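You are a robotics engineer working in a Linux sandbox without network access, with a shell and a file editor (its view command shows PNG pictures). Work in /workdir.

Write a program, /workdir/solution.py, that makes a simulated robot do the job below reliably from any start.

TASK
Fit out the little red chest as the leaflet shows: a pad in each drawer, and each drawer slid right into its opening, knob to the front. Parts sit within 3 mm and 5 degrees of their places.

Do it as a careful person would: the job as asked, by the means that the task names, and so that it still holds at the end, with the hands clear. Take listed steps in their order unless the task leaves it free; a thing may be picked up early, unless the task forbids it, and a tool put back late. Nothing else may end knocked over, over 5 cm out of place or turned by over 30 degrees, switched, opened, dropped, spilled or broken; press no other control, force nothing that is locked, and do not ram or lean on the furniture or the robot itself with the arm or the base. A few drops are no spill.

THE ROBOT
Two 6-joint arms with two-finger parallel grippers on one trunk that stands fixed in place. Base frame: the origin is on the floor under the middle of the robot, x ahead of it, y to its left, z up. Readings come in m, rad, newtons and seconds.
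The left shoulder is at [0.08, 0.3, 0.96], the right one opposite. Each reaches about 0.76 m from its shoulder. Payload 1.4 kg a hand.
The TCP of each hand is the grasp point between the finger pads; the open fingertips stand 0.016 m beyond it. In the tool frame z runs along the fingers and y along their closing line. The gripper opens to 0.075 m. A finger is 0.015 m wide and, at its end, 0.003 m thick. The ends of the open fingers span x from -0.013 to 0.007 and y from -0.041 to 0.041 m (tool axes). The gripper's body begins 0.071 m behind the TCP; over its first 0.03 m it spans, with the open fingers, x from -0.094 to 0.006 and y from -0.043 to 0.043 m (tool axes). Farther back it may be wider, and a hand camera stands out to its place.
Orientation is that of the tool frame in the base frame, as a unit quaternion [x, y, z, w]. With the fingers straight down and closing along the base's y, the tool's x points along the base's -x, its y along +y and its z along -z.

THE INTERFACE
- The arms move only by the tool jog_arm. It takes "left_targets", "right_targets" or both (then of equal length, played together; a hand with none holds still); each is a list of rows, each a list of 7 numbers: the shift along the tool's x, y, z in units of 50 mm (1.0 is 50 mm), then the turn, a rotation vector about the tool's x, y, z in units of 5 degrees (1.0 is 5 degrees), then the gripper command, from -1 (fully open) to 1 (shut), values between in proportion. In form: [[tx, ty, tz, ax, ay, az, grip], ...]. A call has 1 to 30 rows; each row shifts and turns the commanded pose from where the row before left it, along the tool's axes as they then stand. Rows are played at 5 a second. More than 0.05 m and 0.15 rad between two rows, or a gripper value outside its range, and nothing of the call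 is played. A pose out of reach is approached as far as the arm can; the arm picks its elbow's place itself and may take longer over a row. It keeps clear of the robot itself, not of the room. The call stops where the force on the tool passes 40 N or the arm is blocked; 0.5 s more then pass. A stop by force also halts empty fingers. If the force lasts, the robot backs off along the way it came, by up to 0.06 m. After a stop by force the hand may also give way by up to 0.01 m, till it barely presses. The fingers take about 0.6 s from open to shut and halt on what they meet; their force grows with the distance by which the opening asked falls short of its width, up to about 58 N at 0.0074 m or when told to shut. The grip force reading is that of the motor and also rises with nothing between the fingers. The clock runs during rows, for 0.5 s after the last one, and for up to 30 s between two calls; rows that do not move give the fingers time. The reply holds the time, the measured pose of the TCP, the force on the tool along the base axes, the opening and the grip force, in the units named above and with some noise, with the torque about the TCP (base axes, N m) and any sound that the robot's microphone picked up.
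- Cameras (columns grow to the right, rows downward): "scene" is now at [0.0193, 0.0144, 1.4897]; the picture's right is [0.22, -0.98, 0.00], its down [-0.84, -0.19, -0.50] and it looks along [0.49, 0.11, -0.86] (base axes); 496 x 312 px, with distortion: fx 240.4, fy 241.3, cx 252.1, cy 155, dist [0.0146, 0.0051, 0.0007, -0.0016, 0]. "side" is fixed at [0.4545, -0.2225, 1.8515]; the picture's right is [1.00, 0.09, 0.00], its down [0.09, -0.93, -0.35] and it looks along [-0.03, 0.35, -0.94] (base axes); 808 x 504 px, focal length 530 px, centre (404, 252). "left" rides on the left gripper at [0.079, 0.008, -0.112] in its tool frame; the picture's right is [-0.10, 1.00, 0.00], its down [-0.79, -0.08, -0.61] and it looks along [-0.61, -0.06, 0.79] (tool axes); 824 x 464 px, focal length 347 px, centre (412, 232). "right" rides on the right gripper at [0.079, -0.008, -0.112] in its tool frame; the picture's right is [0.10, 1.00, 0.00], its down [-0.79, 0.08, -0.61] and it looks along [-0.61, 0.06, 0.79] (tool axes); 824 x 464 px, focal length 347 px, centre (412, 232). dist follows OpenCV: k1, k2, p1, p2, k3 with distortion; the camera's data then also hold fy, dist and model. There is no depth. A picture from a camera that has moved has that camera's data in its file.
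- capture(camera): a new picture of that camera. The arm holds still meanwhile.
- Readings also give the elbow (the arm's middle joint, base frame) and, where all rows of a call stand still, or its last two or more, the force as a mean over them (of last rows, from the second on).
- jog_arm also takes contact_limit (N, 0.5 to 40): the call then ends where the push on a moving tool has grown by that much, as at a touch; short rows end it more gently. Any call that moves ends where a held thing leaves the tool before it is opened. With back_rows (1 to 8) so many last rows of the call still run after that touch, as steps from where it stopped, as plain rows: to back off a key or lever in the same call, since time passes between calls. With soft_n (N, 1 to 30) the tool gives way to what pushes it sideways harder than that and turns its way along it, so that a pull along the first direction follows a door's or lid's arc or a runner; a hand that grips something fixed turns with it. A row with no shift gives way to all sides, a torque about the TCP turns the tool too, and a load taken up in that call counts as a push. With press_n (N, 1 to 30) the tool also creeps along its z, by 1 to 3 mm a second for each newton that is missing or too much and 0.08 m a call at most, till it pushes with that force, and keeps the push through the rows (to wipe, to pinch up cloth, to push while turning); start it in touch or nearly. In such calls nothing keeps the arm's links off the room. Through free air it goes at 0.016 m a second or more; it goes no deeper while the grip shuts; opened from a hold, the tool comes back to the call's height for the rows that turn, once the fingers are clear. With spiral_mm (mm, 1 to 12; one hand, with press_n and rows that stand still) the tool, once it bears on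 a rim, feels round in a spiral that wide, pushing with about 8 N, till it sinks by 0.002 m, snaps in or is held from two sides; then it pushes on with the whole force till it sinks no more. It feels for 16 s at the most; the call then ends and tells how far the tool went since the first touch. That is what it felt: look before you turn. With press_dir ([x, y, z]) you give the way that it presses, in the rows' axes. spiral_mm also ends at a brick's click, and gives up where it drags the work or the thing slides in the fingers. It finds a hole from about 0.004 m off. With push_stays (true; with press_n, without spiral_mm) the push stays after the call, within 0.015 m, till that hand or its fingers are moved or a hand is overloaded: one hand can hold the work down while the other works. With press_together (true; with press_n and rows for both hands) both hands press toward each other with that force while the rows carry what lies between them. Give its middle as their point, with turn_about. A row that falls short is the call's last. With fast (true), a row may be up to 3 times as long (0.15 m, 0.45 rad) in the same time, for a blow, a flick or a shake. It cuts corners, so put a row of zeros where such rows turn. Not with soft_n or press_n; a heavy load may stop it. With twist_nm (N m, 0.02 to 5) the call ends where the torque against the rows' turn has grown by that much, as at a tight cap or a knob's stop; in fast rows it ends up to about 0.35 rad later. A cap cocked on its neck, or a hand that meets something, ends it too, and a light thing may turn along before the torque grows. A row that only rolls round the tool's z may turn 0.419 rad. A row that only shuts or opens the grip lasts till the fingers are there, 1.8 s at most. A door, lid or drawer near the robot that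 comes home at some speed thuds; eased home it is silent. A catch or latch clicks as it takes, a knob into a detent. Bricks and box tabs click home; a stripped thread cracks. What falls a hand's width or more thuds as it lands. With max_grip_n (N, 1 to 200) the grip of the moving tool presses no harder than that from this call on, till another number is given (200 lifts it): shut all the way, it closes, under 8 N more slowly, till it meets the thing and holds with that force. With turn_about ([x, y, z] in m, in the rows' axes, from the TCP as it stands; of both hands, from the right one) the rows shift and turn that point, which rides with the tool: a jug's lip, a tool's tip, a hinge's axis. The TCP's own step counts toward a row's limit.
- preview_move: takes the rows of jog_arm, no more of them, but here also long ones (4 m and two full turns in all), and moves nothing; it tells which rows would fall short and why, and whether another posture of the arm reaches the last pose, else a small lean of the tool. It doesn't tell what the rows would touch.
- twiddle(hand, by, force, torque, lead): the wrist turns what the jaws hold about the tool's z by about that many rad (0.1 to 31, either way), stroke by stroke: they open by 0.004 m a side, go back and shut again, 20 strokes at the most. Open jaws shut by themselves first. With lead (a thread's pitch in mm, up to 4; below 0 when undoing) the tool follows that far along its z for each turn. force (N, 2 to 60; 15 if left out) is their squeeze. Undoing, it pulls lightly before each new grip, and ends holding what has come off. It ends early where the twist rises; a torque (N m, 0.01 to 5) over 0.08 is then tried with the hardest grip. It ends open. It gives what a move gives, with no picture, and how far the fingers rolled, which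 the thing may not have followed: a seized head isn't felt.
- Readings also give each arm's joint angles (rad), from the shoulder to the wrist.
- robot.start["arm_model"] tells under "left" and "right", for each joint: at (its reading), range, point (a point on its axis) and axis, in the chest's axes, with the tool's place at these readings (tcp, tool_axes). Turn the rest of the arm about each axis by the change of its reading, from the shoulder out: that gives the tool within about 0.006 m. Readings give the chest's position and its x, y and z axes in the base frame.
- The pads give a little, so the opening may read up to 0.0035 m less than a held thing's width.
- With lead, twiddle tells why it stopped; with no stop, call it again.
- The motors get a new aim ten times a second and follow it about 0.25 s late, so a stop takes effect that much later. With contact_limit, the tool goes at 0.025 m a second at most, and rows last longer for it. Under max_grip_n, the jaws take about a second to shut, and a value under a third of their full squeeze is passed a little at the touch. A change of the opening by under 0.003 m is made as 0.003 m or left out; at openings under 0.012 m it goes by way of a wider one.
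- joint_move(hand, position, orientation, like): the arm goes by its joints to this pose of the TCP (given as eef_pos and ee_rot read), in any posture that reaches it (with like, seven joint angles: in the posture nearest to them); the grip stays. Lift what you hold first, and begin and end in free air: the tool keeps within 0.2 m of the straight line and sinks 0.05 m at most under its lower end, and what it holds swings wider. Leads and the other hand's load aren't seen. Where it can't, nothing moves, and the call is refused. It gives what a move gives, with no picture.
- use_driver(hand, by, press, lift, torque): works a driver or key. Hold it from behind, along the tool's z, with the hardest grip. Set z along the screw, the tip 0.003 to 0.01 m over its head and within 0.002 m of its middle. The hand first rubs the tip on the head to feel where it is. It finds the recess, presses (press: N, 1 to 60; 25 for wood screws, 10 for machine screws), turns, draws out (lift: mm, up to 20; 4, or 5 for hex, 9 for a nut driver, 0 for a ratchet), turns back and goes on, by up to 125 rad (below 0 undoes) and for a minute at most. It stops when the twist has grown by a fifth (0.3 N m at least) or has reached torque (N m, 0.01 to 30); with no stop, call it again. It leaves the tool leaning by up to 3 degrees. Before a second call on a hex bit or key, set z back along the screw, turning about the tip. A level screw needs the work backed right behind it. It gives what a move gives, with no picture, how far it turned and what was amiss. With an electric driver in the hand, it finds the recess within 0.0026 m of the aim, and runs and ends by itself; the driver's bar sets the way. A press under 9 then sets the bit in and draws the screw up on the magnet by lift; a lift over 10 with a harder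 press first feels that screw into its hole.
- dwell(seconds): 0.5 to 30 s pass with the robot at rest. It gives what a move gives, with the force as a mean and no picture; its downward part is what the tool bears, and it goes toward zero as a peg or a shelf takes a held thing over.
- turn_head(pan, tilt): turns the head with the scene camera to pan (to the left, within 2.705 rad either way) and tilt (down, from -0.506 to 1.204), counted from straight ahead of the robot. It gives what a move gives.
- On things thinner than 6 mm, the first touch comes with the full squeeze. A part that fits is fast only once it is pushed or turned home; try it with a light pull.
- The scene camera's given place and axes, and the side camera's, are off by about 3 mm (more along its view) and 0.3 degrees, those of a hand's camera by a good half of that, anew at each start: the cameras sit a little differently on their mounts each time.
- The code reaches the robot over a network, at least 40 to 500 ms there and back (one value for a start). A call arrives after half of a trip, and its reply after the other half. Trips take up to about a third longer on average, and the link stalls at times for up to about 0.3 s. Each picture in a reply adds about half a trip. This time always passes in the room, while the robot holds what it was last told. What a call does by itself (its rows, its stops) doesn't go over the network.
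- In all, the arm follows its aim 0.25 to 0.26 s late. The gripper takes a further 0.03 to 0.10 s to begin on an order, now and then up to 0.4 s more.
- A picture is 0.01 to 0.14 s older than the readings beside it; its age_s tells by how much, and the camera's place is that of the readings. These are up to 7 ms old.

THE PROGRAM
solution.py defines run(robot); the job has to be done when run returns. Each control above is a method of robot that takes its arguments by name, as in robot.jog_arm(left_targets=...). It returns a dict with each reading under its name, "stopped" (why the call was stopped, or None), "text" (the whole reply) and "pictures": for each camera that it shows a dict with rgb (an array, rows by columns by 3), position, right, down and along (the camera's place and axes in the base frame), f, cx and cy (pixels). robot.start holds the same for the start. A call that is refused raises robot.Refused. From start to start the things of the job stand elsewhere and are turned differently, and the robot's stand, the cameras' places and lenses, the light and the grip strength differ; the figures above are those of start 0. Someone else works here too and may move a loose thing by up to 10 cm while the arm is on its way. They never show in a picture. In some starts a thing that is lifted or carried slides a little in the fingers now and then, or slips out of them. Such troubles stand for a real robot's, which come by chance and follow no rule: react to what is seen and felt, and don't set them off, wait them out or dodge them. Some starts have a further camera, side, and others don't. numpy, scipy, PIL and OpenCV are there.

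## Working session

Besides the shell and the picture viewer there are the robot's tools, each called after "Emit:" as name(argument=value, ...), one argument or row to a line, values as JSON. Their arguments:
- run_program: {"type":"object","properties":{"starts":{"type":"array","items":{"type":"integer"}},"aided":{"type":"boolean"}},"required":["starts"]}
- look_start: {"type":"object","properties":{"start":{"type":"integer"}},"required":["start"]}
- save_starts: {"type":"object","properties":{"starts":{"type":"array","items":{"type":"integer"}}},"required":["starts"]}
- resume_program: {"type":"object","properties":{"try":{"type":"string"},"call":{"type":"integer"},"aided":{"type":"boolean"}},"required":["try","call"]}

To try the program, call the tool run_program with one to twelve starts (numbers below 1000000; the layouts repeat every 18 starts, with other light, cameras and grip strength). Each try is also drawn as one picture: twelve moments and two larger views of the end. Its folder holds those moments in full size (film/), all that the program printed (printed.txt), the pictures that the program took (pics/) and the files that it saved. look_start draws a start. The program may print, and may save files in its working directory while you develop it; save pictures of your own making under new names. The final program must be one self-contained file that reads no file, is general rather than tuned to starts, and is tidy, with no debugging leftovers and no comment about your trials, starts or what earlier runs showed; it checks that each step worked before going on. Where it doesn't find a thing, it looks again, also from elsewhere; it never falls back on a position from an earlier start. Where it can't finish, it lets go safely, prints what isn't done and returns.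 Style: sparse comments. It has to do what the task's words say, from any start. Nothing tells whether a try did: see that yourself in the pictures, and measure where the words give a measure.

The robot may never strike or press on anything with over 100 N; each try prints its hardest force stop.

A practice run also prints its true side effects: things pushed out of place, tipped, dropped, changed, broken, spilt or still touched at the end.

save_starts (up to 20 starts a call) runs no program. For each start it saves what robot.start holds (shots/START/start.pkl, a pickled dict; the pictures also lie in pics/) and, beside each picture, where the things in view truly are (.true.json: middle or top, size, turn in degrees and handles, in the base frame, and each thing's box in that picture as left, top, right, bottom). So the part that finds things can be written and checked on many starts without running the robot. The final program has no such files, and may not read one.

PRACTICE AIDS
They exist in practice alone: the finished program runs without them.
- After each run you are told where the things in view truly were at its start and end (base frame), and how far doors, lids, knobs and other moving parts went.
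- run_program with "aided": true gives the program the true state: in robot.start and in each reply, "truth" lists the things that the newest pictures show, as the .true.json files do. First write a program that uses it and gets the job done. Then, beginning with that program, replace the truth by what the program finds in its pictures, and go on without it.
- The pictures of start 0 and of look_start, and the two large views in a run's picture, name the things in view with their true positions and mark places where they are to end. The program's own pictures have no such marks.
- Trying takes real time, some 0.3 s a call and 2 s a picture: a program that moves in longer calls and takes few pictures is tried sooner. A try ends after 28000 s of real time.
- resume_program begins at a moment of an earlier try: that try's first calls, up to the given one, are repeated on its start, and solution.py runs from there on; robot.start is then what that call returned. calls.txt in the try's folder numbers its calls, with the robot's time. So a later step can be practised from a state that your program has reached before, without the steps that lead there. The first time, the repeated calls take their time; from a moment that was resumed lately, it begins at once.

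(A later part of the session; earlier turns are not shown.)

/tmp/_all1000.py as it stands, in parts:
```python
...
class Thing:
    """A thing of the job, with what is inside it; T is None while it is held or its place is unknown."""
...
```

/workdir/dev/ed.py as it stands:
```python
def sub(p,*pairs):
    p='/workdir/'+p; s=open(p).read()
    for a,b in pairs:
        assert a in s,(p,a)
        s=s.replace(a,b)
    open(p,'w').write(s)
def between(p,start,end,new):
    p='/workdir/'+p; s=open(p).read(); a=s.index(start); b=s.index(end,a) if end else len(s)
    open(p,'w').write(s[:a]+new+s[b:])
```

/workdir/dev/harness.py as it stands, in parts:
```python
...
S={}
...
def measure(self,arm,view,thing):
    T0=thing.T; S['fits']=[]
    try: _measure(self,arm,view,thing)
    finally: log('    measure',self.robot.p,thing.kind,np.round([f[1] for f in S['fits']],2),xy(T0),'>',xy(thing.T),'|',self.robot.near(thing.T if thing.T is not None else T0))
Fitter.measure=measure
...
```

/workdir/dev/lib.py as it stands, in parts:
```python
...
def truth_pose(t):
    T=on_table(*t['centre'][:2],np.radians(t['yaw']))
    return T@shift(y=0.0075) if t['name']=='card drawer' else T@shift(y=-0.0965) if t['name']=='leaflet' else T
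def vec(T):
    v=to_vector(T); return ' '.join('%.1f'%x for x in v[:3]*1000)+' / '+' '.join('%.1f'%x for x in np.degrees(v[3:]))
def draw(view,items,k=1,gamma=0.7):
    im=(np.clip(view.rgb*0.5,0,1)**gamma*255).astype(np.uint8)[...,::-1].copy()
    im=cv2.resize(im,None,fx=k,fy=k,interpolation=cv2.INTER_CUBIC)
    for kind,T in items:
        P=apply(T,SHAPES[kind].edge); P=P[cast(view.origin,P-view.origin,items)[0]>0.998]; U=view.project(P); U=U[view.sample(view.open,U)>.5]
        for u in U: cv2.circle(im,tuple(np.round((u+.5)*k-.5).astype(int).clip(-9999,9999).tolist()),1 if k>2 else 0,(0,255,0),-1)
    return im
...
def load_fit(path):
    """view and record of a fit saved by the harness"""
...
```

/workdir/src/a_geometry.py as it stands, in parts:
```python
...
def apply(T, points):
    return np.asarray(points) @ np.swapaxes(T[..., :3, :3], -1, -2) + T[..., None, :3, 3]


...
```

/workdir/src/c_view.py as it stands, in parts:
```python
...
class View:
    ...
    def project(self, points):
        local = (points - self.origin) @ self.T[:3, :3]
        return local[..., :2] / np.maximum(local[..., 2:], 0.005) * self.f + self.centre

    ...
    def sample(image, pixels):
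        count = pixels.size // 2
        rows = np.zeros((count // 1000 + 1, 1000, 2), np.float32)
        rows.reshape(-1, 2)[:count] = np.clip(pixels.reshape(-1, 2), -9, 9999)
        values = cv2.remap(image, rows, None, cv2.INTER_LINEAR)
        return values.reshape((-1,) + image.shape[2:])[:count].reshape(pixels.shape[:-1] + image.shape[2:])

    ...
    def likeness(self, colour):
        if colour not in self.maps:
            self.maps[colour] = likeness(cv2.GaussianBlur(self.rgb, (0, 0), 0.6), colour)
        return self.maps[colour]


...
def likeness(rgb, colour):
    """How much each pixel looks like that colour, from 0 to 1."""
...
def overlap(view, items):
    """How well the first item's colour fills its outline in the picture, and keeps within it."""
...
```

Emit:
run_program(
  starts=[203,205,210,216,219,220,221,226,228,222,229,232],
  aided=true,
)

```text
start 203: the program ran to its end; ended at 2476 s after 1023 calls; force stops 0; side effects: none; picture: runs/028_start203/film.png
truly, at the start (base frame, m): drawer chest case middle [0.436, 0.078, 0.785], turned 71.0 degrees; card drawer middle [0.257, -0.256, 0.755], turned -39.0 degrees; brooch pad middle [0.629, -0.04, 0.751], turned -109.0 degrees; card drawer middle [0.586, 0.133, 0.755], turned -110.0 degrees; brooch pad middle [0.501, -0.309, 0.751], turned -133.0 degrees; card drawer middle [0.307, -0.105, 0.755], turned -169.0 degrees; ring pad middle [0.712, 0.014, 0.751], turned -154.0 degrees; card drawer middle [0.655, 0.213, 0.755], turned -152.0 degrees; ring pad middle [0.521, -0.146, 0.751], turned -79.0 degrees; movement cover middle [0.166, -0.378, 0.756], turned -45.0 degrees; parts rest middle [0.184, -0.396, 0.747], turned -45.0 degrees; wing knob middle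 [0.216, -0.428, 0.759], turned -135.0 degrees
truly, at the end (base frame, m): drawer chest case middle [0.41, 0.03, 0.785], turned 16.0 degrees; card drawer middle [0.383, 0.012, 0.775], turned 17.0 degrees; brooch pad middle [0.44, 0.036, 0.774], turned 17.0 degrees; card drawer middle [0.442, 0.029, 0.775], turned 17.0 degrees; brooch pad middle [0.381, 0.018, 0.774], turned 17.0 degrees; card drawer middle [0.383, 0.012, 0.81], turned 17.0 degrees; ring pad middle [0.769, 0.088, 0.751], turned -90.0 degrees; card drawer middle [0.543, 0.188, 0.755], turned -77.0 degrees; ring pad middle [0.381, 0.019, 0.809], turned -162.0 degrees; short divider middle [0.085, -0.488, 0.761], turned -45.0 degrees; long divider middle [0.117, -0.456, 0.761], turned -45.0 degrees; short divider middle [0.053, -0.52, 0.761], turned -45.0 degrees; divider rack middle [0.085, -0.488, 0.748], turned -135.0 degrees; wing knob middle [0.216, -0.428, 0.759], turned -135.0 degrees; movement cover middle [0.166, -0.378, 0.756], turned -45.0 degrees; parts rest middle [0.184, -0.396, 0.747], turned -45.0 degrees
Looking again: the purple part isn't where it was
Looking again: the cream part isn't where it was
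Looking again: the cream part isn't where it was
Looking again: the cream part isn't where it was
Looking again: the cream part isn't where it was
Looking again: the cream part isn't where it was
Looking again: out of the left arm's reach
Looking again: the black part has moved
Looking again: no way to get a pad into the purple drawer
Looking again: no way to get a pad into the purple drawer
Looking again: no way to get a pad into the purple drawer
Looking again: no way to get a pad into the purple drawer
Looking again: no way to get a pad into the purple drawer
Looking again: no way to get a pad into the purple drawer
Looking again: no way to get a pad into the purple drawer
Looking again: no way to get a pad into the purple drawer
Looking again: no way to get a pad into the purple drawer
Looking again: no way to get a pad into the purple drawer
Looking again: no way to get a pad into the purple drawer
Looking again: no way to get a pad into the purple drawer
Looking again: no way to get a pad into the purple drawer
Looking again: no way to get a pad into the purple drawer
Looking again: no way to get a pad into the purple drawer
Looking again: no way to get a pad into the purple drawer
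Looking again: no way to get a pad into the purple drawer
Looking again: no way to get a pad into the purple drawer
Looking again: no way to get a pad into the purple drawer
Looking again: no way to get a pad into the purple drawer
Looking again: no way to get a pad into the purple drawer
Looking again: no way to get a pad into the purple drawer
Looking again: no way to get a pad into the purple drawer
Looking again: no way to get a pad into the purple drawer
Looking again: no way to get a pad into the purple drawer
Looking again: no way to get a pad into the purple drawer
Looking again: no way to get a pad into the purple drawer
Looking again: no way to get a pad into the purple drawer
Looking again: no way to get a pad into the purple drawer
Looking again: no way to get a pad into the purple drawer
Looking again: no way to get a pad into the purple drawer
Looking again: no way to get a pad into the purple drawer
Looking again: no way to get a pad into the purple drawer
Not done: no pad is seated in the purple drawer; the purple drawer isn't home in its opening

start 205: the program ran to its end; ended at 1121 s after 639 calls; force stops 0; side effects: none; picture: runs/028_start205/film.png
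truly, at the start (base frame, m): drawer chest case middle [0.507, -0.064, 0.785], turned 93.0 degrees; card drawer middle [0.372, -0.304, 0.755], turned -91.0 degrees; brooch pad middle [0.55, 0.188, 0.751], turned -90.0 degrees; card drawer middle [0.335, 0.074, 0.755], turned -62.0 degrees; brooch pad middle [0.685, -0.311, 0.751], turned -78.0 degrees; card drawer middle [0.354, -0.179, 0.755], turned -133.0 degrees; ring pad middle [0.617, 0.277, 0.751], turned -87.0 degrees; card drawer middle [0.337, 0.25, 0.755], turned -89.0 degrees; ring pad middle [0.516, -0.199, 0.751], turned 69.0 degrees
truly, at the end (base frame, m): drawer chest case middle [0.426, -0.055, 0.785], turned 164.0 degrees; card drawer middle [0.458, -0.054, 0.775], turned 164.0 degrees; brooch pad middle [0.397, -0.044, 0.774], turned 163.0 degrees; card drawer middle [0.399, -0.037, 0.775], turned 163.0 degrees; brooch pad middle [0.456, -0.062, 0.774], turned 164.0 degrees; card drawer middle [0.457, -0.054, 0.81], turned 164.0 degrees; ring pad middle [0.396, -0.045, 0.809], turned 164.0 degrees; card drawer middle [0.398, -0.038, 0.81], turned 164.0 degrees; ring pad middle [0.455, -0.06, 0.809], turned -16.0 degrees; movement cover middle [0.485, -0.5, 0.756], turned 0.0 degrees; long divider middle [0.505, -0.59, 0.761], turned 0.0 degrees; parts rest middle [0.51, -0.5, 0.747], turned 0.0 degrees; short divider middle [0.505, -0.635, 0.761], turned 0.0 degrees
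Each drawer has its pad and is home

start 210: the program ran to its end; ended at 1407 s after 703 calls; force stops 0; side effects: none; picture: runs/028_start210/film.png
truly, at the start (base frame, m): drawer chest case middle [0.4, 0.041, 0.785], turned -53.0 degrees; card drawer middle [0.208, -0.135, 0.755], turned -138.0 degrees; brooch pad middle [0.629, -0.043, 0.751], turned 147.0 degrees; card drawer middle [0.524, 0.098, 0.755], turned -168.0 degrees; brooch pad middle [0.328, -0.222, 0.751], turned -70.0 degrees; card drawer middle [0.516, -0.123, 0.755], turned -141.0 degrees; ring pad middle [0.742, 0.042, 0.751], turned -119.0 degrees; card drawer middle [0.65, 0.219, 0.755], turned -163.0 degrees; ring pad middle [0.379, -0.118, 0.751], turned -149.0 degrees; movement cover middle [0.166, -0.378, 0.756], turned -45.0 degrees; parts rest middle [0.184, -0.396, 0.747], turned -45.0 degrees; wing knob middle [0.216, -0.428, 0.759], turned -135.0 degrees
truly, at the end (base frame, m): drawer chest case middle [0.473, 0.104, 0.785], turned -47.0 degrees; card drawer middle [0.445, 0.12, 0.775], turned -47.0 degrees; brooch pad middle [0.492, 0.08, 0.774], turned 132.0 degrees; card drawer middle [0.486, 0.075, 0.775], turned -48.0 degrees; brooch pad middle [0.451, 0.126, 0.774], turned -47.0 degrees; card drawer middle [0.445, 0.12, 0.81], turned -47.0 degrees; ring pad middle [0.491, 0.081, 0.809], turned 133.0 degrees; card drawer middle [0.486, 0.076, 0.81], turned -47.0 degrees; ring pad middle [0.451, 0.125, 0.809], turned 132.0 degrees; long divider middle [0.117, -0.456, 0.761], turned -45.0 degrees; short divider middle [0.085, -0.488, 0.761], turned -45.0 degrees; short divider middle [0.053, -0.52, 0.761], turned -45.0 degrees; wing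 knob middle [0.216, -0.428, 0.759], turned -135.0 degrees; divider rack middle [0.085, -0.488, 0.748], turned -135.0 degrees; movement cover middle [0.166, -0.378, 0.756], turned -45.0 degrees; parts rest middle [0.184, -0.396, 0.747], turned -45.0 degrees
Looking again: no room for the fingers at the cream part
Each drawer has its pad and is home

start 216: the program ran to its end; ended at 1203 s after 616 calls; force stops 0; side effects: none; picture: runs/028_start216/film.png
truly, at the start (base frame, m): drawer chest case middle [0.367, 0.091, 0.785], turned 116.0 degrees; card drawer middle [0.541, -0.148, 0.755], turned -27.0 degrees; brooch pad middle [0.445, 0.388, 0.751], turned -74.0 degrees; card drawer middle [0.435, 0.227, 0.755], turned -39.0 degrees; brooch pad middle [0.686, -0.019, 0.751], turned -12.0 degrees; card drawer middle [0.498, -0.016, 0.755], turned -42.0 degrees; ring pad middle [0.408, 0.479, 0.751], turned -34.0 degrees; card drawer middle [0.223, 0.267, 0.755], turned -82.0 degrees; ring pad middle [0.61, 0.102, 0.751], turned -67.0 degrees; leaflet middle [0.69, 0.389, 0.873], turned -44.0 degrees
truly, at the end (base frame, m): drawer chest case middle [0.35, 0.009, 0.785], turned 166.0 degrees; card drawer middle [0.382, 0.013, 0.775], turned 166.0 degrees; brooch pad middle [0.321, 0.019, 0.774], turned 165.0 degrees; card drawer middle [0.323, 0.027, 0.775], turned 165.0 degrees; brooch pad middle [0.38, 0.005, 0.774], turned 166.0 degrees; card drawer middle [0.383, 0.012, 0.81], turned 166.0 degrees; ring pad middle [0.321, 0.018, 0.809], turned -13.0 degrees; card drawer middle [0.323, 0.026, 0.81], turned 167.0 degrees; ring pad middle [0.381, 0.005, 0.809], turned 166.0 degrees
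Looking again: the black part has moved
Looking again: the yellow drawer missed its opening
Looking again: the left arm was stopped: stopped in row 6 (left hand): the held thing left the tool; the commanded pose is now the measured one
Each drawer has its pad and is home

start 219: the program ran to its end; ended at 1485 s after 625 calls; force stops 0; side effects: none; picture: runs/028_start219/film.png
truly, at the start (base frame, m): drawer chest case middle [0.41, 0.051, 0.785], turned 66.0 degrees; card drawer middle [0.24, -0.207, 0.755], turned -139.0 degrees; brooch pad middle [0.575, -0.03, 0.751], turned -165.0 degrees; card drawer middle [0.574, 0.116, 0.755], turned -119.0 degrees; brooch pad middle [0.38, -0.285, 0.751], turned -1.0 degrees; card drawer middle [0.309, -0.049, 0.755], turned -141.0 degrees; ring pad middle [0.721, 0.154, 0.751], turned 88.0 degrees; card drawer middle [0.599, 0.26, 0.755], turned -153.0 degrees; ring pad middle [0.436, -0.122, 0.751], turned -168.0 degrees; movement cover middle [0.166, -0.378, 0.756], turned -45.0 degrees; parts rest middle [0.184, -0.396, 0.747], turned -45.0 degrees; wing knob middle [0.216, -0.428, 0.759], turned -135.0 degrees; leaflet middle [0.672, -0.27, 0.873], turned -124.0 degrees
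truly, at the end (base frame, m): drawer chest case middle [0.46, 0.037, 0.785], turned 4.0 degrees; card drawer middle [0.429, 0.026, 0.775], turned 4.0 degrees; brooch pad middle [0.49, 0.037, 0.774], turned -176.0 degrees; card drawer middle [0.49, 0.03, 0.775], turned 4.0 degrees; card drawer middle [0.429, 0.025, 0.81], turned 4.0 degrees; ring pad middle [0.49, 0.038, 0.809], turned -176.0 degrees; card drawer middle [0.49, 0.03, 0.81], turned 4.0 degrees; ring pad middle [0.428, 0.033, 0.809], turned -176.0 degrees; short divider middle [0.085, -0.488, 0.761], turned -45.0 degrees; long divider middle [0.117, -0.456, 0.761], turned -45.0 degrees; short divider middle [0.053, -0.52, 0.761], turned -45.0 degrees; divider rack middle [0.085, -0.488, 0.748], turned -135.0 degrees; wing knob middle [0.216, -0.428, 0.759], turned -135.0 degrees; movement cover middle [0.166, -0.378, 0.756], turned -45.0 degrees; parts rest middle [0.184, -0.396, 0.747], turned -45.0 degrees; leaflet middle [0.162, -0.876, 0.873], turned -135.0 degrees
Looking again: the black part has moved
Each drawer has its pad and is home

start 220: the program ran to its end; ended at 1322 s after 622 calls; force stops 0; side effects: none; picture: runs/028_start220/film.png
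truly, at the start (base frame, m): drawer chest case middle [0.456, 0.033, 0.785], turned 66.0 degrees; card drawer middle [0.207, -0.177, 0.755], turned 36.0 degrees; brooch pad middle [0.648, 0.056, 0.751], turned -155.0 degrees; card drawer middle [0.515, 0.17, 0.755], turned -143.0 degrees; brooch pad middle [0.373, -0.305, 0.751], turned -137.0 degrees; card drawer middle [0.315, -0.083, 0.755], turned -141.0 degrees; ring pad middle [0.725, 0.182, 0.751], turned -115.0 degrees; card drawer middle [0.606, 0.237, 0.755], turned 35.0 degrees; ring pad middle [0.395, -0.182, 0.751], turned -111.0 degrees; movement cover middle [0.166, -0.378, 0.756], turned -45.0 degrees; parts rest middle [0.184, -0.396, 0.747], turned -45.0 degrees; wing knob middle [0.216, -0.428, 0.759], turned -135.0 degrees; long divider middle [0.117, -0.456, 0.761], turned -45.0 degrees; leaflet middle [0.708, -0.247, 0.873], turned -129.0 degrees
truly, at the end (base frame, m): drawer chest case middle [0.423, 0.022, 0.785], turned 24.0 degrees; card drawer middle [0.399, 0.001, 0.775], turned 24.0 degrees; brooch pad middle [0.452, 0.033, 0.774], turned 24.0 degrees; card drawer middle [0.455, 0.026, 0.775], turned 24.0 degrees; brooch pad middle [0.396, 0.008, 0.774], turned 24.0 degrees; card drawer middle [0.4, 0.001, 0.81], turned 24.0 degrees; ring pad middle [0.452, 0.033, 0.809], turned -155.0 degrees; card drawer middle [0.456, 0.026, 0.81], turned 25.0 degrees; ring pad middle [0.397, 0.008, 0.809], turned -156.0 degrees; long divider middle [0.117, -0.456, 0.761], turned -45.0 degrees; short divider middle [0.085, -0.488, 0.761], turned -45.0 degrees; short divider middle [0.053, -0.52, 0.761], turned -45.0 degrees; divider rack middle [0.085, -0.488, 0.748], turned -135.0 degrees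; wing knob middle [0.216, -0.428, 0.759], turned -135.0 degrees; movement cover middle [0.166, -0.378, 0.756], turned -45.0 degrees; parts rest middle [0.184, -0.396, 0.747], turned -45.0 degrees
Each drawer has its pad and is home

start 221: the program ran to its end; ended at 1798 s after 843 calls; force stops 0; side effects: none; picture: runs/028_start221/film.png
truly, at the start (base frame, m): drawer chest case middle [0.436, 0.078, 0.785], turned 71.0 degrees; card drawer middle [0.257, -0.256, 0.755], turned -39.0 degrees; brooch pad middle [0.629, -0.04, 0.751], turned -109.0 degrees; card drawer middle [0.586, 0.133, 0.755], turned -110.0 degrees; brooch pad middle [0.501, -0.309, 0.751], turned -133.0 degrees; card drawer middle [0.307, -0.105, 0.755], turned -169.0 degrees; ring pad middle [0.712, 0.014, 0.751], turned -154.0 degrees; card drawer middle [0.655, 0.213, 0.755], turned -152.0 degrees; ring pad middle [0.521, -0.146, 0.751], turned -79.0 degrees; movement cover middle [0.166, -0.378, 0.756], turned -45.0 degrees; wing knob middle [0.216, -0.428, 0.759], turned -135.0 degrees; parts rest middle [0.184, -0.396, 0.747], turned -45.0 degrees; long divider middle [0.117, -0.456, 0.761], turned -45.0 degrees; divider rack middle [0.085, -0.488, 0.748], turned -135.0 degrees
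truly, at the end (base frame, m): drawer chest case middle [0.397, 0.038, 0.785], turned 11.0 degrees; card drawer middle [0.369, 0.023, 0.775], turned 11.0 degrees; brooch pad middle [0.428, 0.041, 0.774], turned 12.0 degrees; card drawer middle [0.429, 0.034, 0.775], turned 12.0 degrees; brooch pad middle [0.368, 0.03, 0.774], turned 12.0 degrees; card drawer middle [0.369, 0.022, 0.81], turned 12.0 degrees; ring pad middle [0.428, 0.041, 0.809], turned 12.0 degrees; card drawer middle [0.429, 0.034, 0.81], turned 11.0 degrees; ring pad middle [0.367, 0.03, 0.809], turned -168.0 degrees; short divider middle [0.085, -0.488, 0.761], turned -45.0 degrees; long divider middle [0.117, -0.456, 0.761], turned -45.0 degrees; short divider middle [0.053, -0.52, 0.761], turned -45.0 degrees; divider rack middle [0.085, -0.488, 0.748], turned -135.0 degrees; wing knob middle [0.216, -0.428, 0.759], turned -135.0 degrees; movement cover middle [0.166, -0.378, 0.756], turned -45.0 degrees; parts rest middle [0.184, -0.396, 0.747], turned -45.0 degrees
Looking again: the yellow part has moved
Looking again: the yellow part has moved
Looking again: the yellow part has moved
Looking again: the yellow part has moved
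Looking again: the yellow part has moved
Looking again: the teal drawer missed its opening
Each drawer has its pad and is home

start 226: the program ran to its end; ended at 1374 s after 657 calls; force stops 0; side effects: none; picture: runs/028_start226/film.png
truly, at the start (base frame, m): drawer chest case middle [0.506, -0.088, 0.785], turned 61.0 degrees; card drawer middle [0.295, -0.412, 0.755], turned -95.0 degrees; brooch pad middle [0.482, 0.037, 0.751], turned -82.0 degrees; card drawer middle [0.22, -0.084, 0.755], turned -7.0 degrees; brooch pad middle [0.52, -0.384, 0.751], turned -78.0 degrees; card drawer middle [0.299, -0.233, 0.755], turned 132.0 degrees; ring pad middle [0.483, 0.153, 0.751], turned -96.0 degrees; card drawer middle [0.303, 0.068, 0.755], turned -56.0 degrees; ring pad middle [0.463, -0.276, 0.751], turned -59.0 degrees; movement cover middle [0.385, -0.6, 0.756], turned 0.0 degrees; leaflet middle [0.703, -0.167, 0.873], turned -91.0 degrees
truly, at the end (base frame, m): drawer chest case middle [0.463, -0.042, 0.785], turned 6.0 degrees; card drawer middle [0.434, -0.055, 0.775], turned 6.0 degrees; brooch pad middle [0.493, -0.042, 0.774], turned -174.0 degrees; card drawer middle [0.494, -0.049, 0.775], turned 6.0 degrees; brooch pad middle [0.433, -0.047, 0.774], turned 6.0 degrees; card drawer middle [0.434, -0.055, 0.81], turned 6.0 degrees; ring pad middle [0.494, -0.042, 0.809], turned 7.0 degrees; card drawer middle [0.495, -0.048, 0.81], turned 6.0 degrees; ring pad middle [0.433, -0.047, 0.809], turned -173.0 degrees; movement cover middle [0.385, -0.6, 0.756], turned 0.0 degrees; parts rest middle [0.41, -0.6, 0.747], turned 0.0 degrees; long divider middle [0.405, -0.69, 0.761], turned 0.0 degrees; wing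 knob middle [0.455, -0.6, 0.759], turned -90.0 degrees; short divider middle [0.405, -0.735, 0.761], turned 0.0 degrees; divider rack middle [0.405, -0.735, 0.748], turned -90.0 degrees; short divider middle [0.405, -0.78, 0.761], turned 0.0 degrees
Each drawer has its pad and is home

start 228: the program ran to its end; ended at 1318 s after 644 calls; force stops 0; side effects: none; picture: runs/028_start228/film.png
truly, at the start (base frame, m): drawer chest case middle [0.4, 0.041, 0.785], turned -53.0 degrees; card drawer middle [0.208, -0.135, 0.755], turned -138.0 degrees; brooch pad middle [0.629, -0.043, 0.751], turned 147.0 degrees; card drawer middle [0.524, 0.098, 0.755], turned -168.0 degrees; brooch pad middle [0.328, -0.222, 0.751], turned -70.0 degrees; card drawer middle [0.516, -0.123, 0.755], turned -141.0 degrees; ring pad middle [0.742, 0.042, 0.751], turned -119.0 degrees; card drawer middle [0.65, 0.219, 0.755], turned -163.0 degrees; ring pad middle [0.379, -0.118, 0.751], turned -149.0 degrees; movement cover middle [0.166, -0.378, 0.756], turned -45.0 degrees; parts rest middle [0.184, -0.396, 0.747], turned -45.0 degrees; wing knob middle [0.216, -0.428, 0.759], turned -135.0 degrees; long divider middle [0.117, -0.456, 0.761], turned -45.0 degrees
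truly, at the end (base frame, m): drawer chest case middle [0.431, 0.069, 0.785], turned -29.0 degrees; card drawer middle [0.4, 0.075, 0.775], turned -29.0 degrees; brooch pad middle [0.457, 0.051, 0.774], turned 151.0 degrees; card drawer middle [0.454, 0.045, 0.775], turned -29.0 degrees; brooch pad middle [0.404, 0.082, 0.774], turned -28.0 degrees; card drawer middle [0.4, 0.075, 0.81], turned -29.0 degrees; ring pad middle [0.458, 0.052, 0.809], turned -29.0 degrees; card drawer middle [0.454, 0.046, 0.81], turned -29.0 degrees; ring pad middle [0.404, 0.082, 0.809], turned -29.0 degrees; long divider middle [0.117, -0.456, 0.761], turned -45.0 degrees; short divider middle [0.085, -0.488, 0.761], turned -45.0 degrees; short divider middle [0.053, -0.52, 0.761], turned -45.0 degrees; wing knob middle [0.216, -0.428, 0.759], turned -135.0 degrees; divider rack middle [0.085, -0.488, 0.748], turned -135.0 degrees; movement cover middle [0.166, -0.378, 0.756], turned -45.0 degrees; parts rest middle [0.184, -0.396, 0.747], turned -45.0 degrees
Each drawer has its pad and is home

start 222: the program ran to its end; ended at 1234 s after 556 calls; force stops 0; side effects: none; picture: runs/028_start222/film.png
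truly, at the start (base frame, m): drawer chest case middle [0.536, 0.078, 0.785], turned 163.0 degrees; card drawer middle [0.405, -0.243, 0.755], turned 72.0 degrees; brooch pad middle [0.529, 0.193, 0.751], turned -77.0 degrees; card drawer middle [0.402, 0.191, 0.755], turned -86.0 degrees; brooch pad middle [0.558, -0.289, 0.751], turned -63.0 degrees; card drawer middle [0.448, -0.06, 0.755], turned -101.0 degrees; ring pad middle [0.688, 0.296, 0.751], turned -112.0 degrees; card drawer middle [0.35, 0.293, 0.755], turned -107.0 degrees; ring pad middle [0.572, -0.183, 0.751], turned -100.0 degrees; movement cover middle [0.485, -0.45, 0.756], turned 0.0 degrees
truly, at the end (base frame, m): drawer chest case middle [0.543, 0.114, 0.785], turned -175.0 degrees; card drawer middle [0.573, 0.126, 0.775], turned -175.0 degrees; brooch pad middle [0.513, 0.113, 0.774], turned -175.0 degrees; card drawer middle [0.512, 0.12, 0.775], turned -175.0 degrees; brooch pad middle [0.574, 0.119, 0.774], turned 6.0 degrees; card drawer middle [0.573, 0.126, 0.81], turned -175.0 degrees; ring pad middle [0.512, 0.113, 0.809], turned -175.0 degrees; card drawer middle [0.511, 0.12, 0.81], turned -175.0 degrees; ring pad middle [0.574, 0.119, 0.809], turned -175.0 degrees; movement cover middle [0.485, -0.45, 0.756], turned 0.0 degrees; long divider middle [0.505, -0.54, 0.761], turned 0.0 degrees; short divider middle [0.505, -0.585, 0.761], turned 0.0 degrees; parts rest middle [0.51, -0.45, 0.747], turned 0.0 degrees; divider rack middle [0.505, -0.585, 0.748], turned -90.0 degrees; short divider middle [0.505, -0.63, 0.761], turned 0.0 degrees
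Looking again: the purple drawer's pad isn't seated
Looking again: the purple drawer's pad isn't seated
Looking again: the purple drawer's pad isn't seated
Each drawer has its pad and is home

start 229: the program ran to its end; ended at 848 s after 414 calls; force stops 0; side effects: none; picture: runs/028_start229/film.png
truly, at the start (base frame, m): drawer chest case middle [0.547, 0.065, 0.785], turned -98.0 degrees; card drawer middle [0.442, -0.248, 0.755], turned -92.0 degrees; brooch pad middle [0.529, 0.199, 0.751], turned 84.0 degrees; card drawer middle [0.37, 0.176, 0.755], turned -90.0 degrees; brooch pad middle [0.578, -0.286, 0.751], turned -64.0 degrees; card drawer middle [0.375, -0.101, 0.755], turned -142.0 degrees; ring pad middle [0.55, 0.339, 0.751], turned -70.0 degrees; card drawer middle [0.403, 0.303, 0.755], turned 48.0 degrees; ring pad middle [0.503, -0.094, 0.751], turned -104.0 degrees
truly, at the end (base frame, m): drawer chest case middle [0.569, 0.055, 0.785], turned -79.0 degrees; card drawer middle [0.553, 0.083, 0.775], turned -79.0 degrees; brooch pad middle [0.572, 0.024, 0.774], turned 102.0 degrees; card drawer middle [0.565, 0.022, 0.775], turned -78.0 degrees; brooch pad middle [0.561, 0.085, 0.774], turned -79.0 degrees; card drawer middle [0.554, 0.083, 0.81], turned -79.0 degrees; ring pad middle [0.572, 0.024, 0.809], turned 101.0 degrees; card drawer middle [0.565, 0.023, 0.81], turned -79.0 degrees; ring pad middle [0.562, 0.085, 0.809], turned 101.0 degrees; movement cover middle [0.485, -0.45, 0.756], turned 0.0 degrees; long divider middle [0.505, -0.54, 0.761], turned 0.0 degrees; short divider middle [0.505, -0.585, 0.761], turned 0.0 degrees; parts rest middle [0.51, -0.45, 0.747], turned 0.0 degrees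; divider rack middle [0.505, -0.585, 0.748], turned -90.0 degrees; short divider middle [0.505, -0.63, 0.761], turned 0.0 degrees
Looking again: the black part has moved
Looking again: the yellow drawer missed its opening
Each drawer has its pad and is home

start 232: the program ran to its end; ended at 932 s after 425 calls; force stops 0; side effects: none; picture: runs/028_start232/film.png
truly, at the start (base frame, m): drawer chest case middle [0.543, -0.002, 0.785], turned -79.0 degrees; card drawer middle [0.393, -0.301, 0.755], turned -61.0 degrees; brooch pad middle [0.496, 0.193, 0.751], turned 93.0 degrees; card drawer middle [0.285, 0.114, 0.755], turned -85.0 degrees; brooch pad middle [0.577, -0.312, 0.751], turned -81.0 degrees; card drawer middle [0.295, -0.104, 0.755], turned -84.0 degrees; ring pad middle [0.571, 0.272, 0.751], turned -85.0 degrees; card drawer middle [0.298, 0.198, 0.755], turned -83.0 degrees; ring pad middle [0.529, -0.144, 0.751], turned -87.0 degrees
truly, at the end (base frame, m): drawer chest case middle [0.545, 0.0, 0.785], turned -79.0 degrees; card drawer middle [0.53, 0.028, 0.775], turned -79.0 degrees; brooch pad middle [0.549, -0.03, 0.774], turned 101.0 degrees; card drawer middle [0.541, -0.032, 0.775], turned -79.0 degrees; brooch pad middle [0.537, 0.029, 0.774], turned -79.0 degrees; card drawer middle [0.53, 0.027, 0.81], turned -79.0 degrees; ring pad middle [0.549, -0.03, 0.809], turned 101.0 degrees; card drawer middle [0.541, -0.031, 0.81], turned -79.0 degrees; ring pad middle [0.537, 0.029, 0.809], turned 101.0 degrees; movement cover middle [0.435, -0.5, 0.756], turned 0.0 degrees; long divider middle [0.455, -0.59, 0.761], turned 0.0 degrees; parts rest middle [0.46, -0.5, 0.747], turned 0.0 degrees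; short divider middle [0.455, -0.635, 0.761], turned 0.0 degrees; divider rack middle [0.455, -0.635, 0.748], turned -90.0 degrees; short divider middle [0.455, -0.68, 0.761], turned 0.0 degrees; wing knob middle [0.505, -0.5, 0.759], turned -90.0 degrees
Each drawer has its pad and is home
```

```bash
cd /workdir/dev; python - <<'EOF'
from ed import *
sub('dev/harness.py',("np.round([f[1] for f in S['fits']],2)","np.round([f[1] for f in S['fits']][:6],2)"))
EOF
grep -vE "^      fit|in-hand|^    miss|^    lodging|^    out|^ 0\.|^  0" ../runs/028_start203/log.txt | grep -E "cream|purple|!!|push" | sed -E 's/\[(.{0,28})[^]]*\]?/[\1]/' | cut -c1-150 | head -70
```

```text
   6 seek purple last (658,206,28)
    survey 8 purple None > (670,202,29) | drawer(659,206,-152 z15)
    survey 8 cream None > (527,-145,102) | ring(521,-146,-79 z11)
    survey 8 cream None > (714,15,28) | ring(712,14,-154 z11)
  41 drag left purple (670,202,29)>(545,238,29)  lean 0.6
    measure 49 purple [0.42 0.21 0.06 0.32 0.42 0.4] (670,202,29) > None | drawer(659,206,-152 z15)
   !! drag the purple part isn't where it was
    survey 58 purple None > (660,209,30) | drawer(659,206,-152 z15)
    survey 84 purple (660,209,30) > (659,209,27) | drawer(659,206,-152 z15)
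  84 drag left purple (659,209,27)>(629,113,27)  lean 0.6
    measure 88 purple [0.54 0.54 0.28 0.54 0.54] (6]
    survey 104 purple (629,113,27) > (643,137,-158) | drawer(644,138,-159 z15)
 104 drag left cream (714,15,28)>(685,24,28) pinch lean 0.9
    measure 112 cream [0.35 0.32 0.15 0.35 0.36 0.3] (714,15,28) > None | ring(712,14,-154 z11)
   !! drag the cream part isn't where it was
    survey 119 cream None > (715,15,27) | ring(712,14,-154 z11)
 119 drag left cream (715,15,27)>(687,24,27) pinch lean 0.9
    measure 125 cream [0.44 0.44 0.43 0.45 0.45] (7]
 141 drag left cream (687,24,27)>(696,53,27) pinch lean 0.9
    measure 150 cream [0.41 0.37 0.43 0.17 0.45 0.4]
   !! drag the cream part isn't where it was
    survey 157 cream None > (697,29,48) | ring(695,28,-131 z11)
 157 drag left cream (697,29,48)>(667,27,48) pinch lean 0.9
    measure 163 cream [0.58 0.58 0.07 0.59 0.59] (6]
 179 drag left cream (667,27,48)>(682,39,31)  lean 0.5
    measure 188 cream [0.51 0.51 0.51 0.52 0.51] (6]
    survey 203 cream (682,39,31) > (687,35,26) | ring(685,34,-151 z11)
 203 drag left cream (687,35,26)>(703,46,44)  lean 0.9
    measure 208 cream [0.52 0.53 0.1  0.54 0.55] (6]
    survey 224 cream (703,46,44) > (710,51,46) | ring(708,50,-133 z11)
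 224 drag left cream (710,51,46)>(699,23,46) pinch lean 0.9
    measure 229 cream [0.5  0.48 0.16 0.51 0.5 ] (7]
    survey 246 cream (699,23,46) > (701,21,53) | ring(699,19,-126 z11)
 246 drag left cream (701,21,53)>(719,45,53) pinch lean 0.9
    measure 251 cream [0.39 0.39 0.19 0.39 0.4  0.4] (701,21,53) > None | ring(699,19,-126 z11)
   !! drag the cream part isn't where it was
    survey 257 cream None > (701,21,53) | ring(699,19,-126 z11)
 257 drag left cream (701,21,53)>(727,36,53) pinch lean 0.9
    measure 261 cream [0.47 0.48 0.14 0.47 0.48] (7]
    survey 279 cream (727,36,53) > (738,39,65) | ring(736,37,-118 z11)
 279 drag left cream (738,39,65)>(728,67,65) pinch lean 0.9
    measure 283 cream [0.39 0.39 0.28 0.41 0.41 0.3] (738,39,65) > None | ring(736,37,-118 z11)
   !! drag the cream part isn't where it was
    survey 289 cream None > (738,39,63) | ring(736,37,-118 z11)
 289 drag left cream (738,39,63)>(729,67,63) pinch lean 0.9
    measure 294 cream [0.62 0.63 0.15 0.56 0.55] (7]
 311 drag left cream (729,67,63)>(731,97,63) pinch lean 0.9
    measure 319 cream [0.47 0.46 0.15 0.46 0.47] (7]
    survey 339 cream (731,97,63) > (743,103,70) | ring(739,102,-110 z11)
 339 drag left cream (743,103,70)>(733,75,70) pinch lean 0.9
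    measure 343 cream [0.56 0.55 0.16 0.54 0.55] (7]
 361 drag left cream (733,75,70)>(731,105,70) pinch lean 0.9
    measure 365 cream [0.57 0.57 0.58 0.58 0.58] (7]
    survey 385 cream (731,105,70) > (733,99,81) | ring(731,97,-99 z11)
 385 drag left cream (733,99,81)>(748,125,81) pinch lean 0.9
    measure 389 cream [0.6  0.61 0.16 0.61 0.6 ] (7]
    survey 407 cream (748,125,81) > (753,132,91) | ring(754,129,-90 z11)
 407 drag left cream (753,132,91)>(742,105,91) pinch lean 0.9
    measure 411 cream [0.43 0.33 0.27 0.43 0.43 0.4] (753,132,91) > None | ring(754,129,-90 z11)
   !! drag the cream part isn't where it was
    survey 417 cream None > (753,132,91) | ring(754,129,-90 z11)
 417 drag left cream (753,132,91)>(742,104,91) pinch lean 0.9
    measure 421 cream [0.56 0.57 0.14 0.56 0.57] (7]
    survey 439 cream (742,104,91) > (748,101,94) | ring(746,98,-85 z11)
 439 drag left cream (748,101,94)>(746,131,94) pinch lean 0.9
    measure 444 cream [0.54 0.61 0.12 0.6  0.61] (7]
 461 drag left cream (746,131,94)>(748,103,94)  lean 0.9
    measure 465 cream [0.57 0.58 0.15 0.58 0.58] (7]
    survey 479 cream (748,103,94) > (759,113,104) | ring(758,111,-76 z11)
 479 drag left cream (759,113,104)>(752,142,104) pinch lean 0.9
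```

```bash
cd /workdir/dev; python - <<'EOF'
from lib import *
ims=[]
for f,nm in (('f0049_purple','card drawer'),('f0088_purple','card drawer'),('f0112_cream','ring pad'),('f0283_cream','ring pad')):
    view,d=load_fit(f'../runs/028_start203/{f}.pkl'); G=truth_pose(max([t for t in d['truth'] if t['name']==nm],key=lambda t:t['centre'][0]))
    k=d['kind']; T,s,_=fit(view,Thing(k),G,d['others'],ROUGH); print(f,s,overlap(view,[(k,T)]+d['others']),vec(inv(G)@T),view.grey)
    c=view.project(T[:3,3]).astype(int); x=np.clip(c[0]-190,0,824-380); y=np.clip(c[1]-110,0,464-240)
    a=draw(view,[(k,T)],1)[y:y+240,x:x+380]; b=cv2.cvtColor((view.likeness(k)*255).astype(np.uint8),cv2.COLOR_GRAY2BGR)[y:y+240,x:x+380]
    ims.append(np.vstack([a,b]))
cv2.imwrite('a.png',np.hstack(ims))
EOF
```

```text
f0049_purple 0.4283877664572238 0.22948481 -1.8 -0.1 2.3 / -0.0 0.4 -0.2 [183.61 191.21 196.85]
f0088_purple 0.5502151439983147 0.5719649 -1.0 -1.7 -0.7 / -0.2 0.6 -0.5 [191.52 199.78 205.23]
f0112_cream 0.3482414603447453 0.3045308 0.4 6.3 4.4 / 0.4 -0.1 0.3 [171.59 178.36 183.45]
f0283_cream 0.4044211712178802 0.2872581 -1.3 2.1 2.8 / -1.4 -0.9 0.5 [200.53 207.58 211.76]
```

View /workdir/dev/a.png

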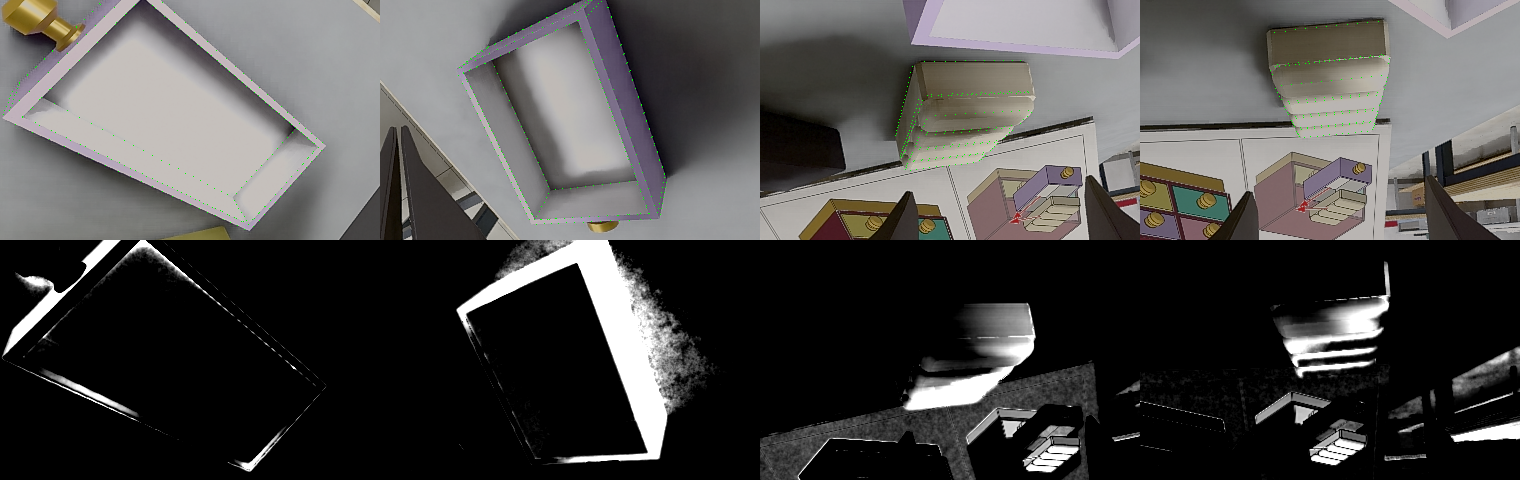

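```bash
cd /workdir/dev; python - <<'EOF'
from lib import *
for f,nm in (('f0049_purple','card drawer'),('f0283_cream','ring pad')):
    view,d=load_fit(f'../runs/028_start203/{f}.pkl'); G=truth_pose(max([t for t in d['truth'] if t['name']==nm],key=lambda t:t['centre'][0]))
    k=d['kind']; T,s,_=fit(view,Thing(k),G,d['others'],ROUGH); raw=view.rgb*view.grey
    P=[(0.0265,0,0.03),(-0.0265,0,0.03),(0,0.0435,0.03),(0,-0.0435,0.03),(0,0,0.003),(0.028,0,0.015),(0,-0.045,0.025)] if k=='purple' else [(x,y,0.0205) for x in (-0.01,0.01) for y in (-0.031,-0.01,0.01,0.031)]
    print(k,view.grey,raw.max((0,1))); print(np.round(view.sample(raw,view.project(apply(T,P)))).astype(int).tolist())
EOF
grep -h "lodging" ../runs/028_start203/log.txt | tr -s ' ' | cut -d' ' -f3,5 | tr '\n' ';'; echo; grep -vE "^      fit|in-hand|^    miss|^    out|^ 0\.|^  0" ../runs/028_start222/log.txt | grep -B6 -A3 "isn't seated" | cut -c1-150 | head -50
```

```text
purple [183.61 191.21 196.85] [295.05 255.   255.  ]
[[242, 225, 255], [250, 235, 254], [237, 220, 254], [254, 239, 255], [255, 254, 255], [255, 255, 255], [156, 137, 175]]
cream [200.53 207.58 211.76] [272.52 255.   255.  ]
[[229, 227, 206], [255, 255, 255], [255, 255, 254], [255, 255, 253], [146, 142, 122], [255, 255, 248], [254, 255, 252], [255, 255, 255]]
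0.46 0.40;0.47 0.38;0.35 0.27;0.37 0.20;0.45 0.33;0.24 0.15;0.31 0.28;0.30 0.23;
    measure 422 purple [0.87 0.87 0.35] (354,292,-107) > (354,290,-108) | ring(365,289,-108 z14) drawer(365,289,-108 z15)
    lodging 0.31 106 0.25 seen 1.00
 429 put left (354,300,-9)
 439 pick left purple (355,299,-9) g0
    measure 442 purple [0.85 0.85 0.33] (355,299,-9) > (356,298,-9) | ring(367,299,-9 z14) drawer(366,298,-9 z15)
    lodging 0.32 30 0.38 seen 1.00
   !! pick the purple drawer's pad isn't seated
 446 tamp left purple
    measure 450 purple [0.82 0.82 0.44] (356,298,-9) > (357,299,-9) | ring(367,299,-9 z14) drawer(366,298,-9 z15)
    measure 456 purple [0.8  0.8  0.46] (357,299,-9) > (357,298,-9) | ring(366,299,-9 z14) drawer(366,298,-9 z15)
    lodging 0.34 160 0.22 seen 1.00
 460 pick left purple (357,298,-9) g0
    measure 463 purple [0.86 0.86 0.33] (357,298,-9) > (356,297,-9) | ring(366,299,-9 z14) drawer(366,298,-9 z15)
    lodging 0.31 30 0.38 seen 1.00
   !! pick the purple drawer's pad isn't seated
 467 tamp left purple
    measure 470 purple [0.81 0.81 0.11] (356,297,-9) > (357,299,-9) | ring(366,299,-9 z14) drawer(366,298,-9 z15)
    measure 476 purple [0.83 0.83 0.08] (357,299,-9) > (357,299,-9) | ring(366,299,-9 z14) drawer(366,298,-9 z15)
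    lodging 0.34 73 0.21 seen 1.00
 480 pick left purple (357,299,-9) g0
    measure 483 purple [0.85 0.85 0.06] (357,299,-9) > (356,297,-9) | ring(366,299,-9 z14) drawer(366,298,-9 z15)
    lodging 0.30 30 0.36 seen 1.00
   !! pick the purple drawer's pad isn't seated
 487 tamp left purple
    measure 490 purple [0.8  0.8  0.19] (356,297,-9) > (357,299,-9) | ring(366,299,-9 z14) drawer(366,298,-9 z15)
    measure 496 purple [0.81 0.81 0.34] (357,299,-9) > (357,299,-9) | ring(366,298,-9 z14) drawer(366,298,-9 z15)
```

```bash
cd /workdir/dev; python - <<'EOF'
from lib import *
view,d=load_fit('../runs/028_start222/f0463_purple.pkl'); T=d['result'][0]
a=draw(view,[('purple',T),('cream',T@LODGINGS[30])],2)[0:560,500:1200]; g=lambda k:cv2.resize(cv2.cvtColor((view.likeness(k)*255).astype(np.uint8),cv2.COLOR_GRAY2BGR),None,fx=2,fy=2)[0:560,500:1200]
cv2.imwrite('a.png',cv2.resize(np.hstack([a,g('cream'),g('purple')]),None,fx=0.7,fy=0.7,interpolation=cv2.INTER_AREA)); print(view.grey,vec(LODGINGS[30]))
EOF
```

```text
[126.7  122.   119.13] 0.0 28.1 22.4 / 28.6 0.0 0.0
```

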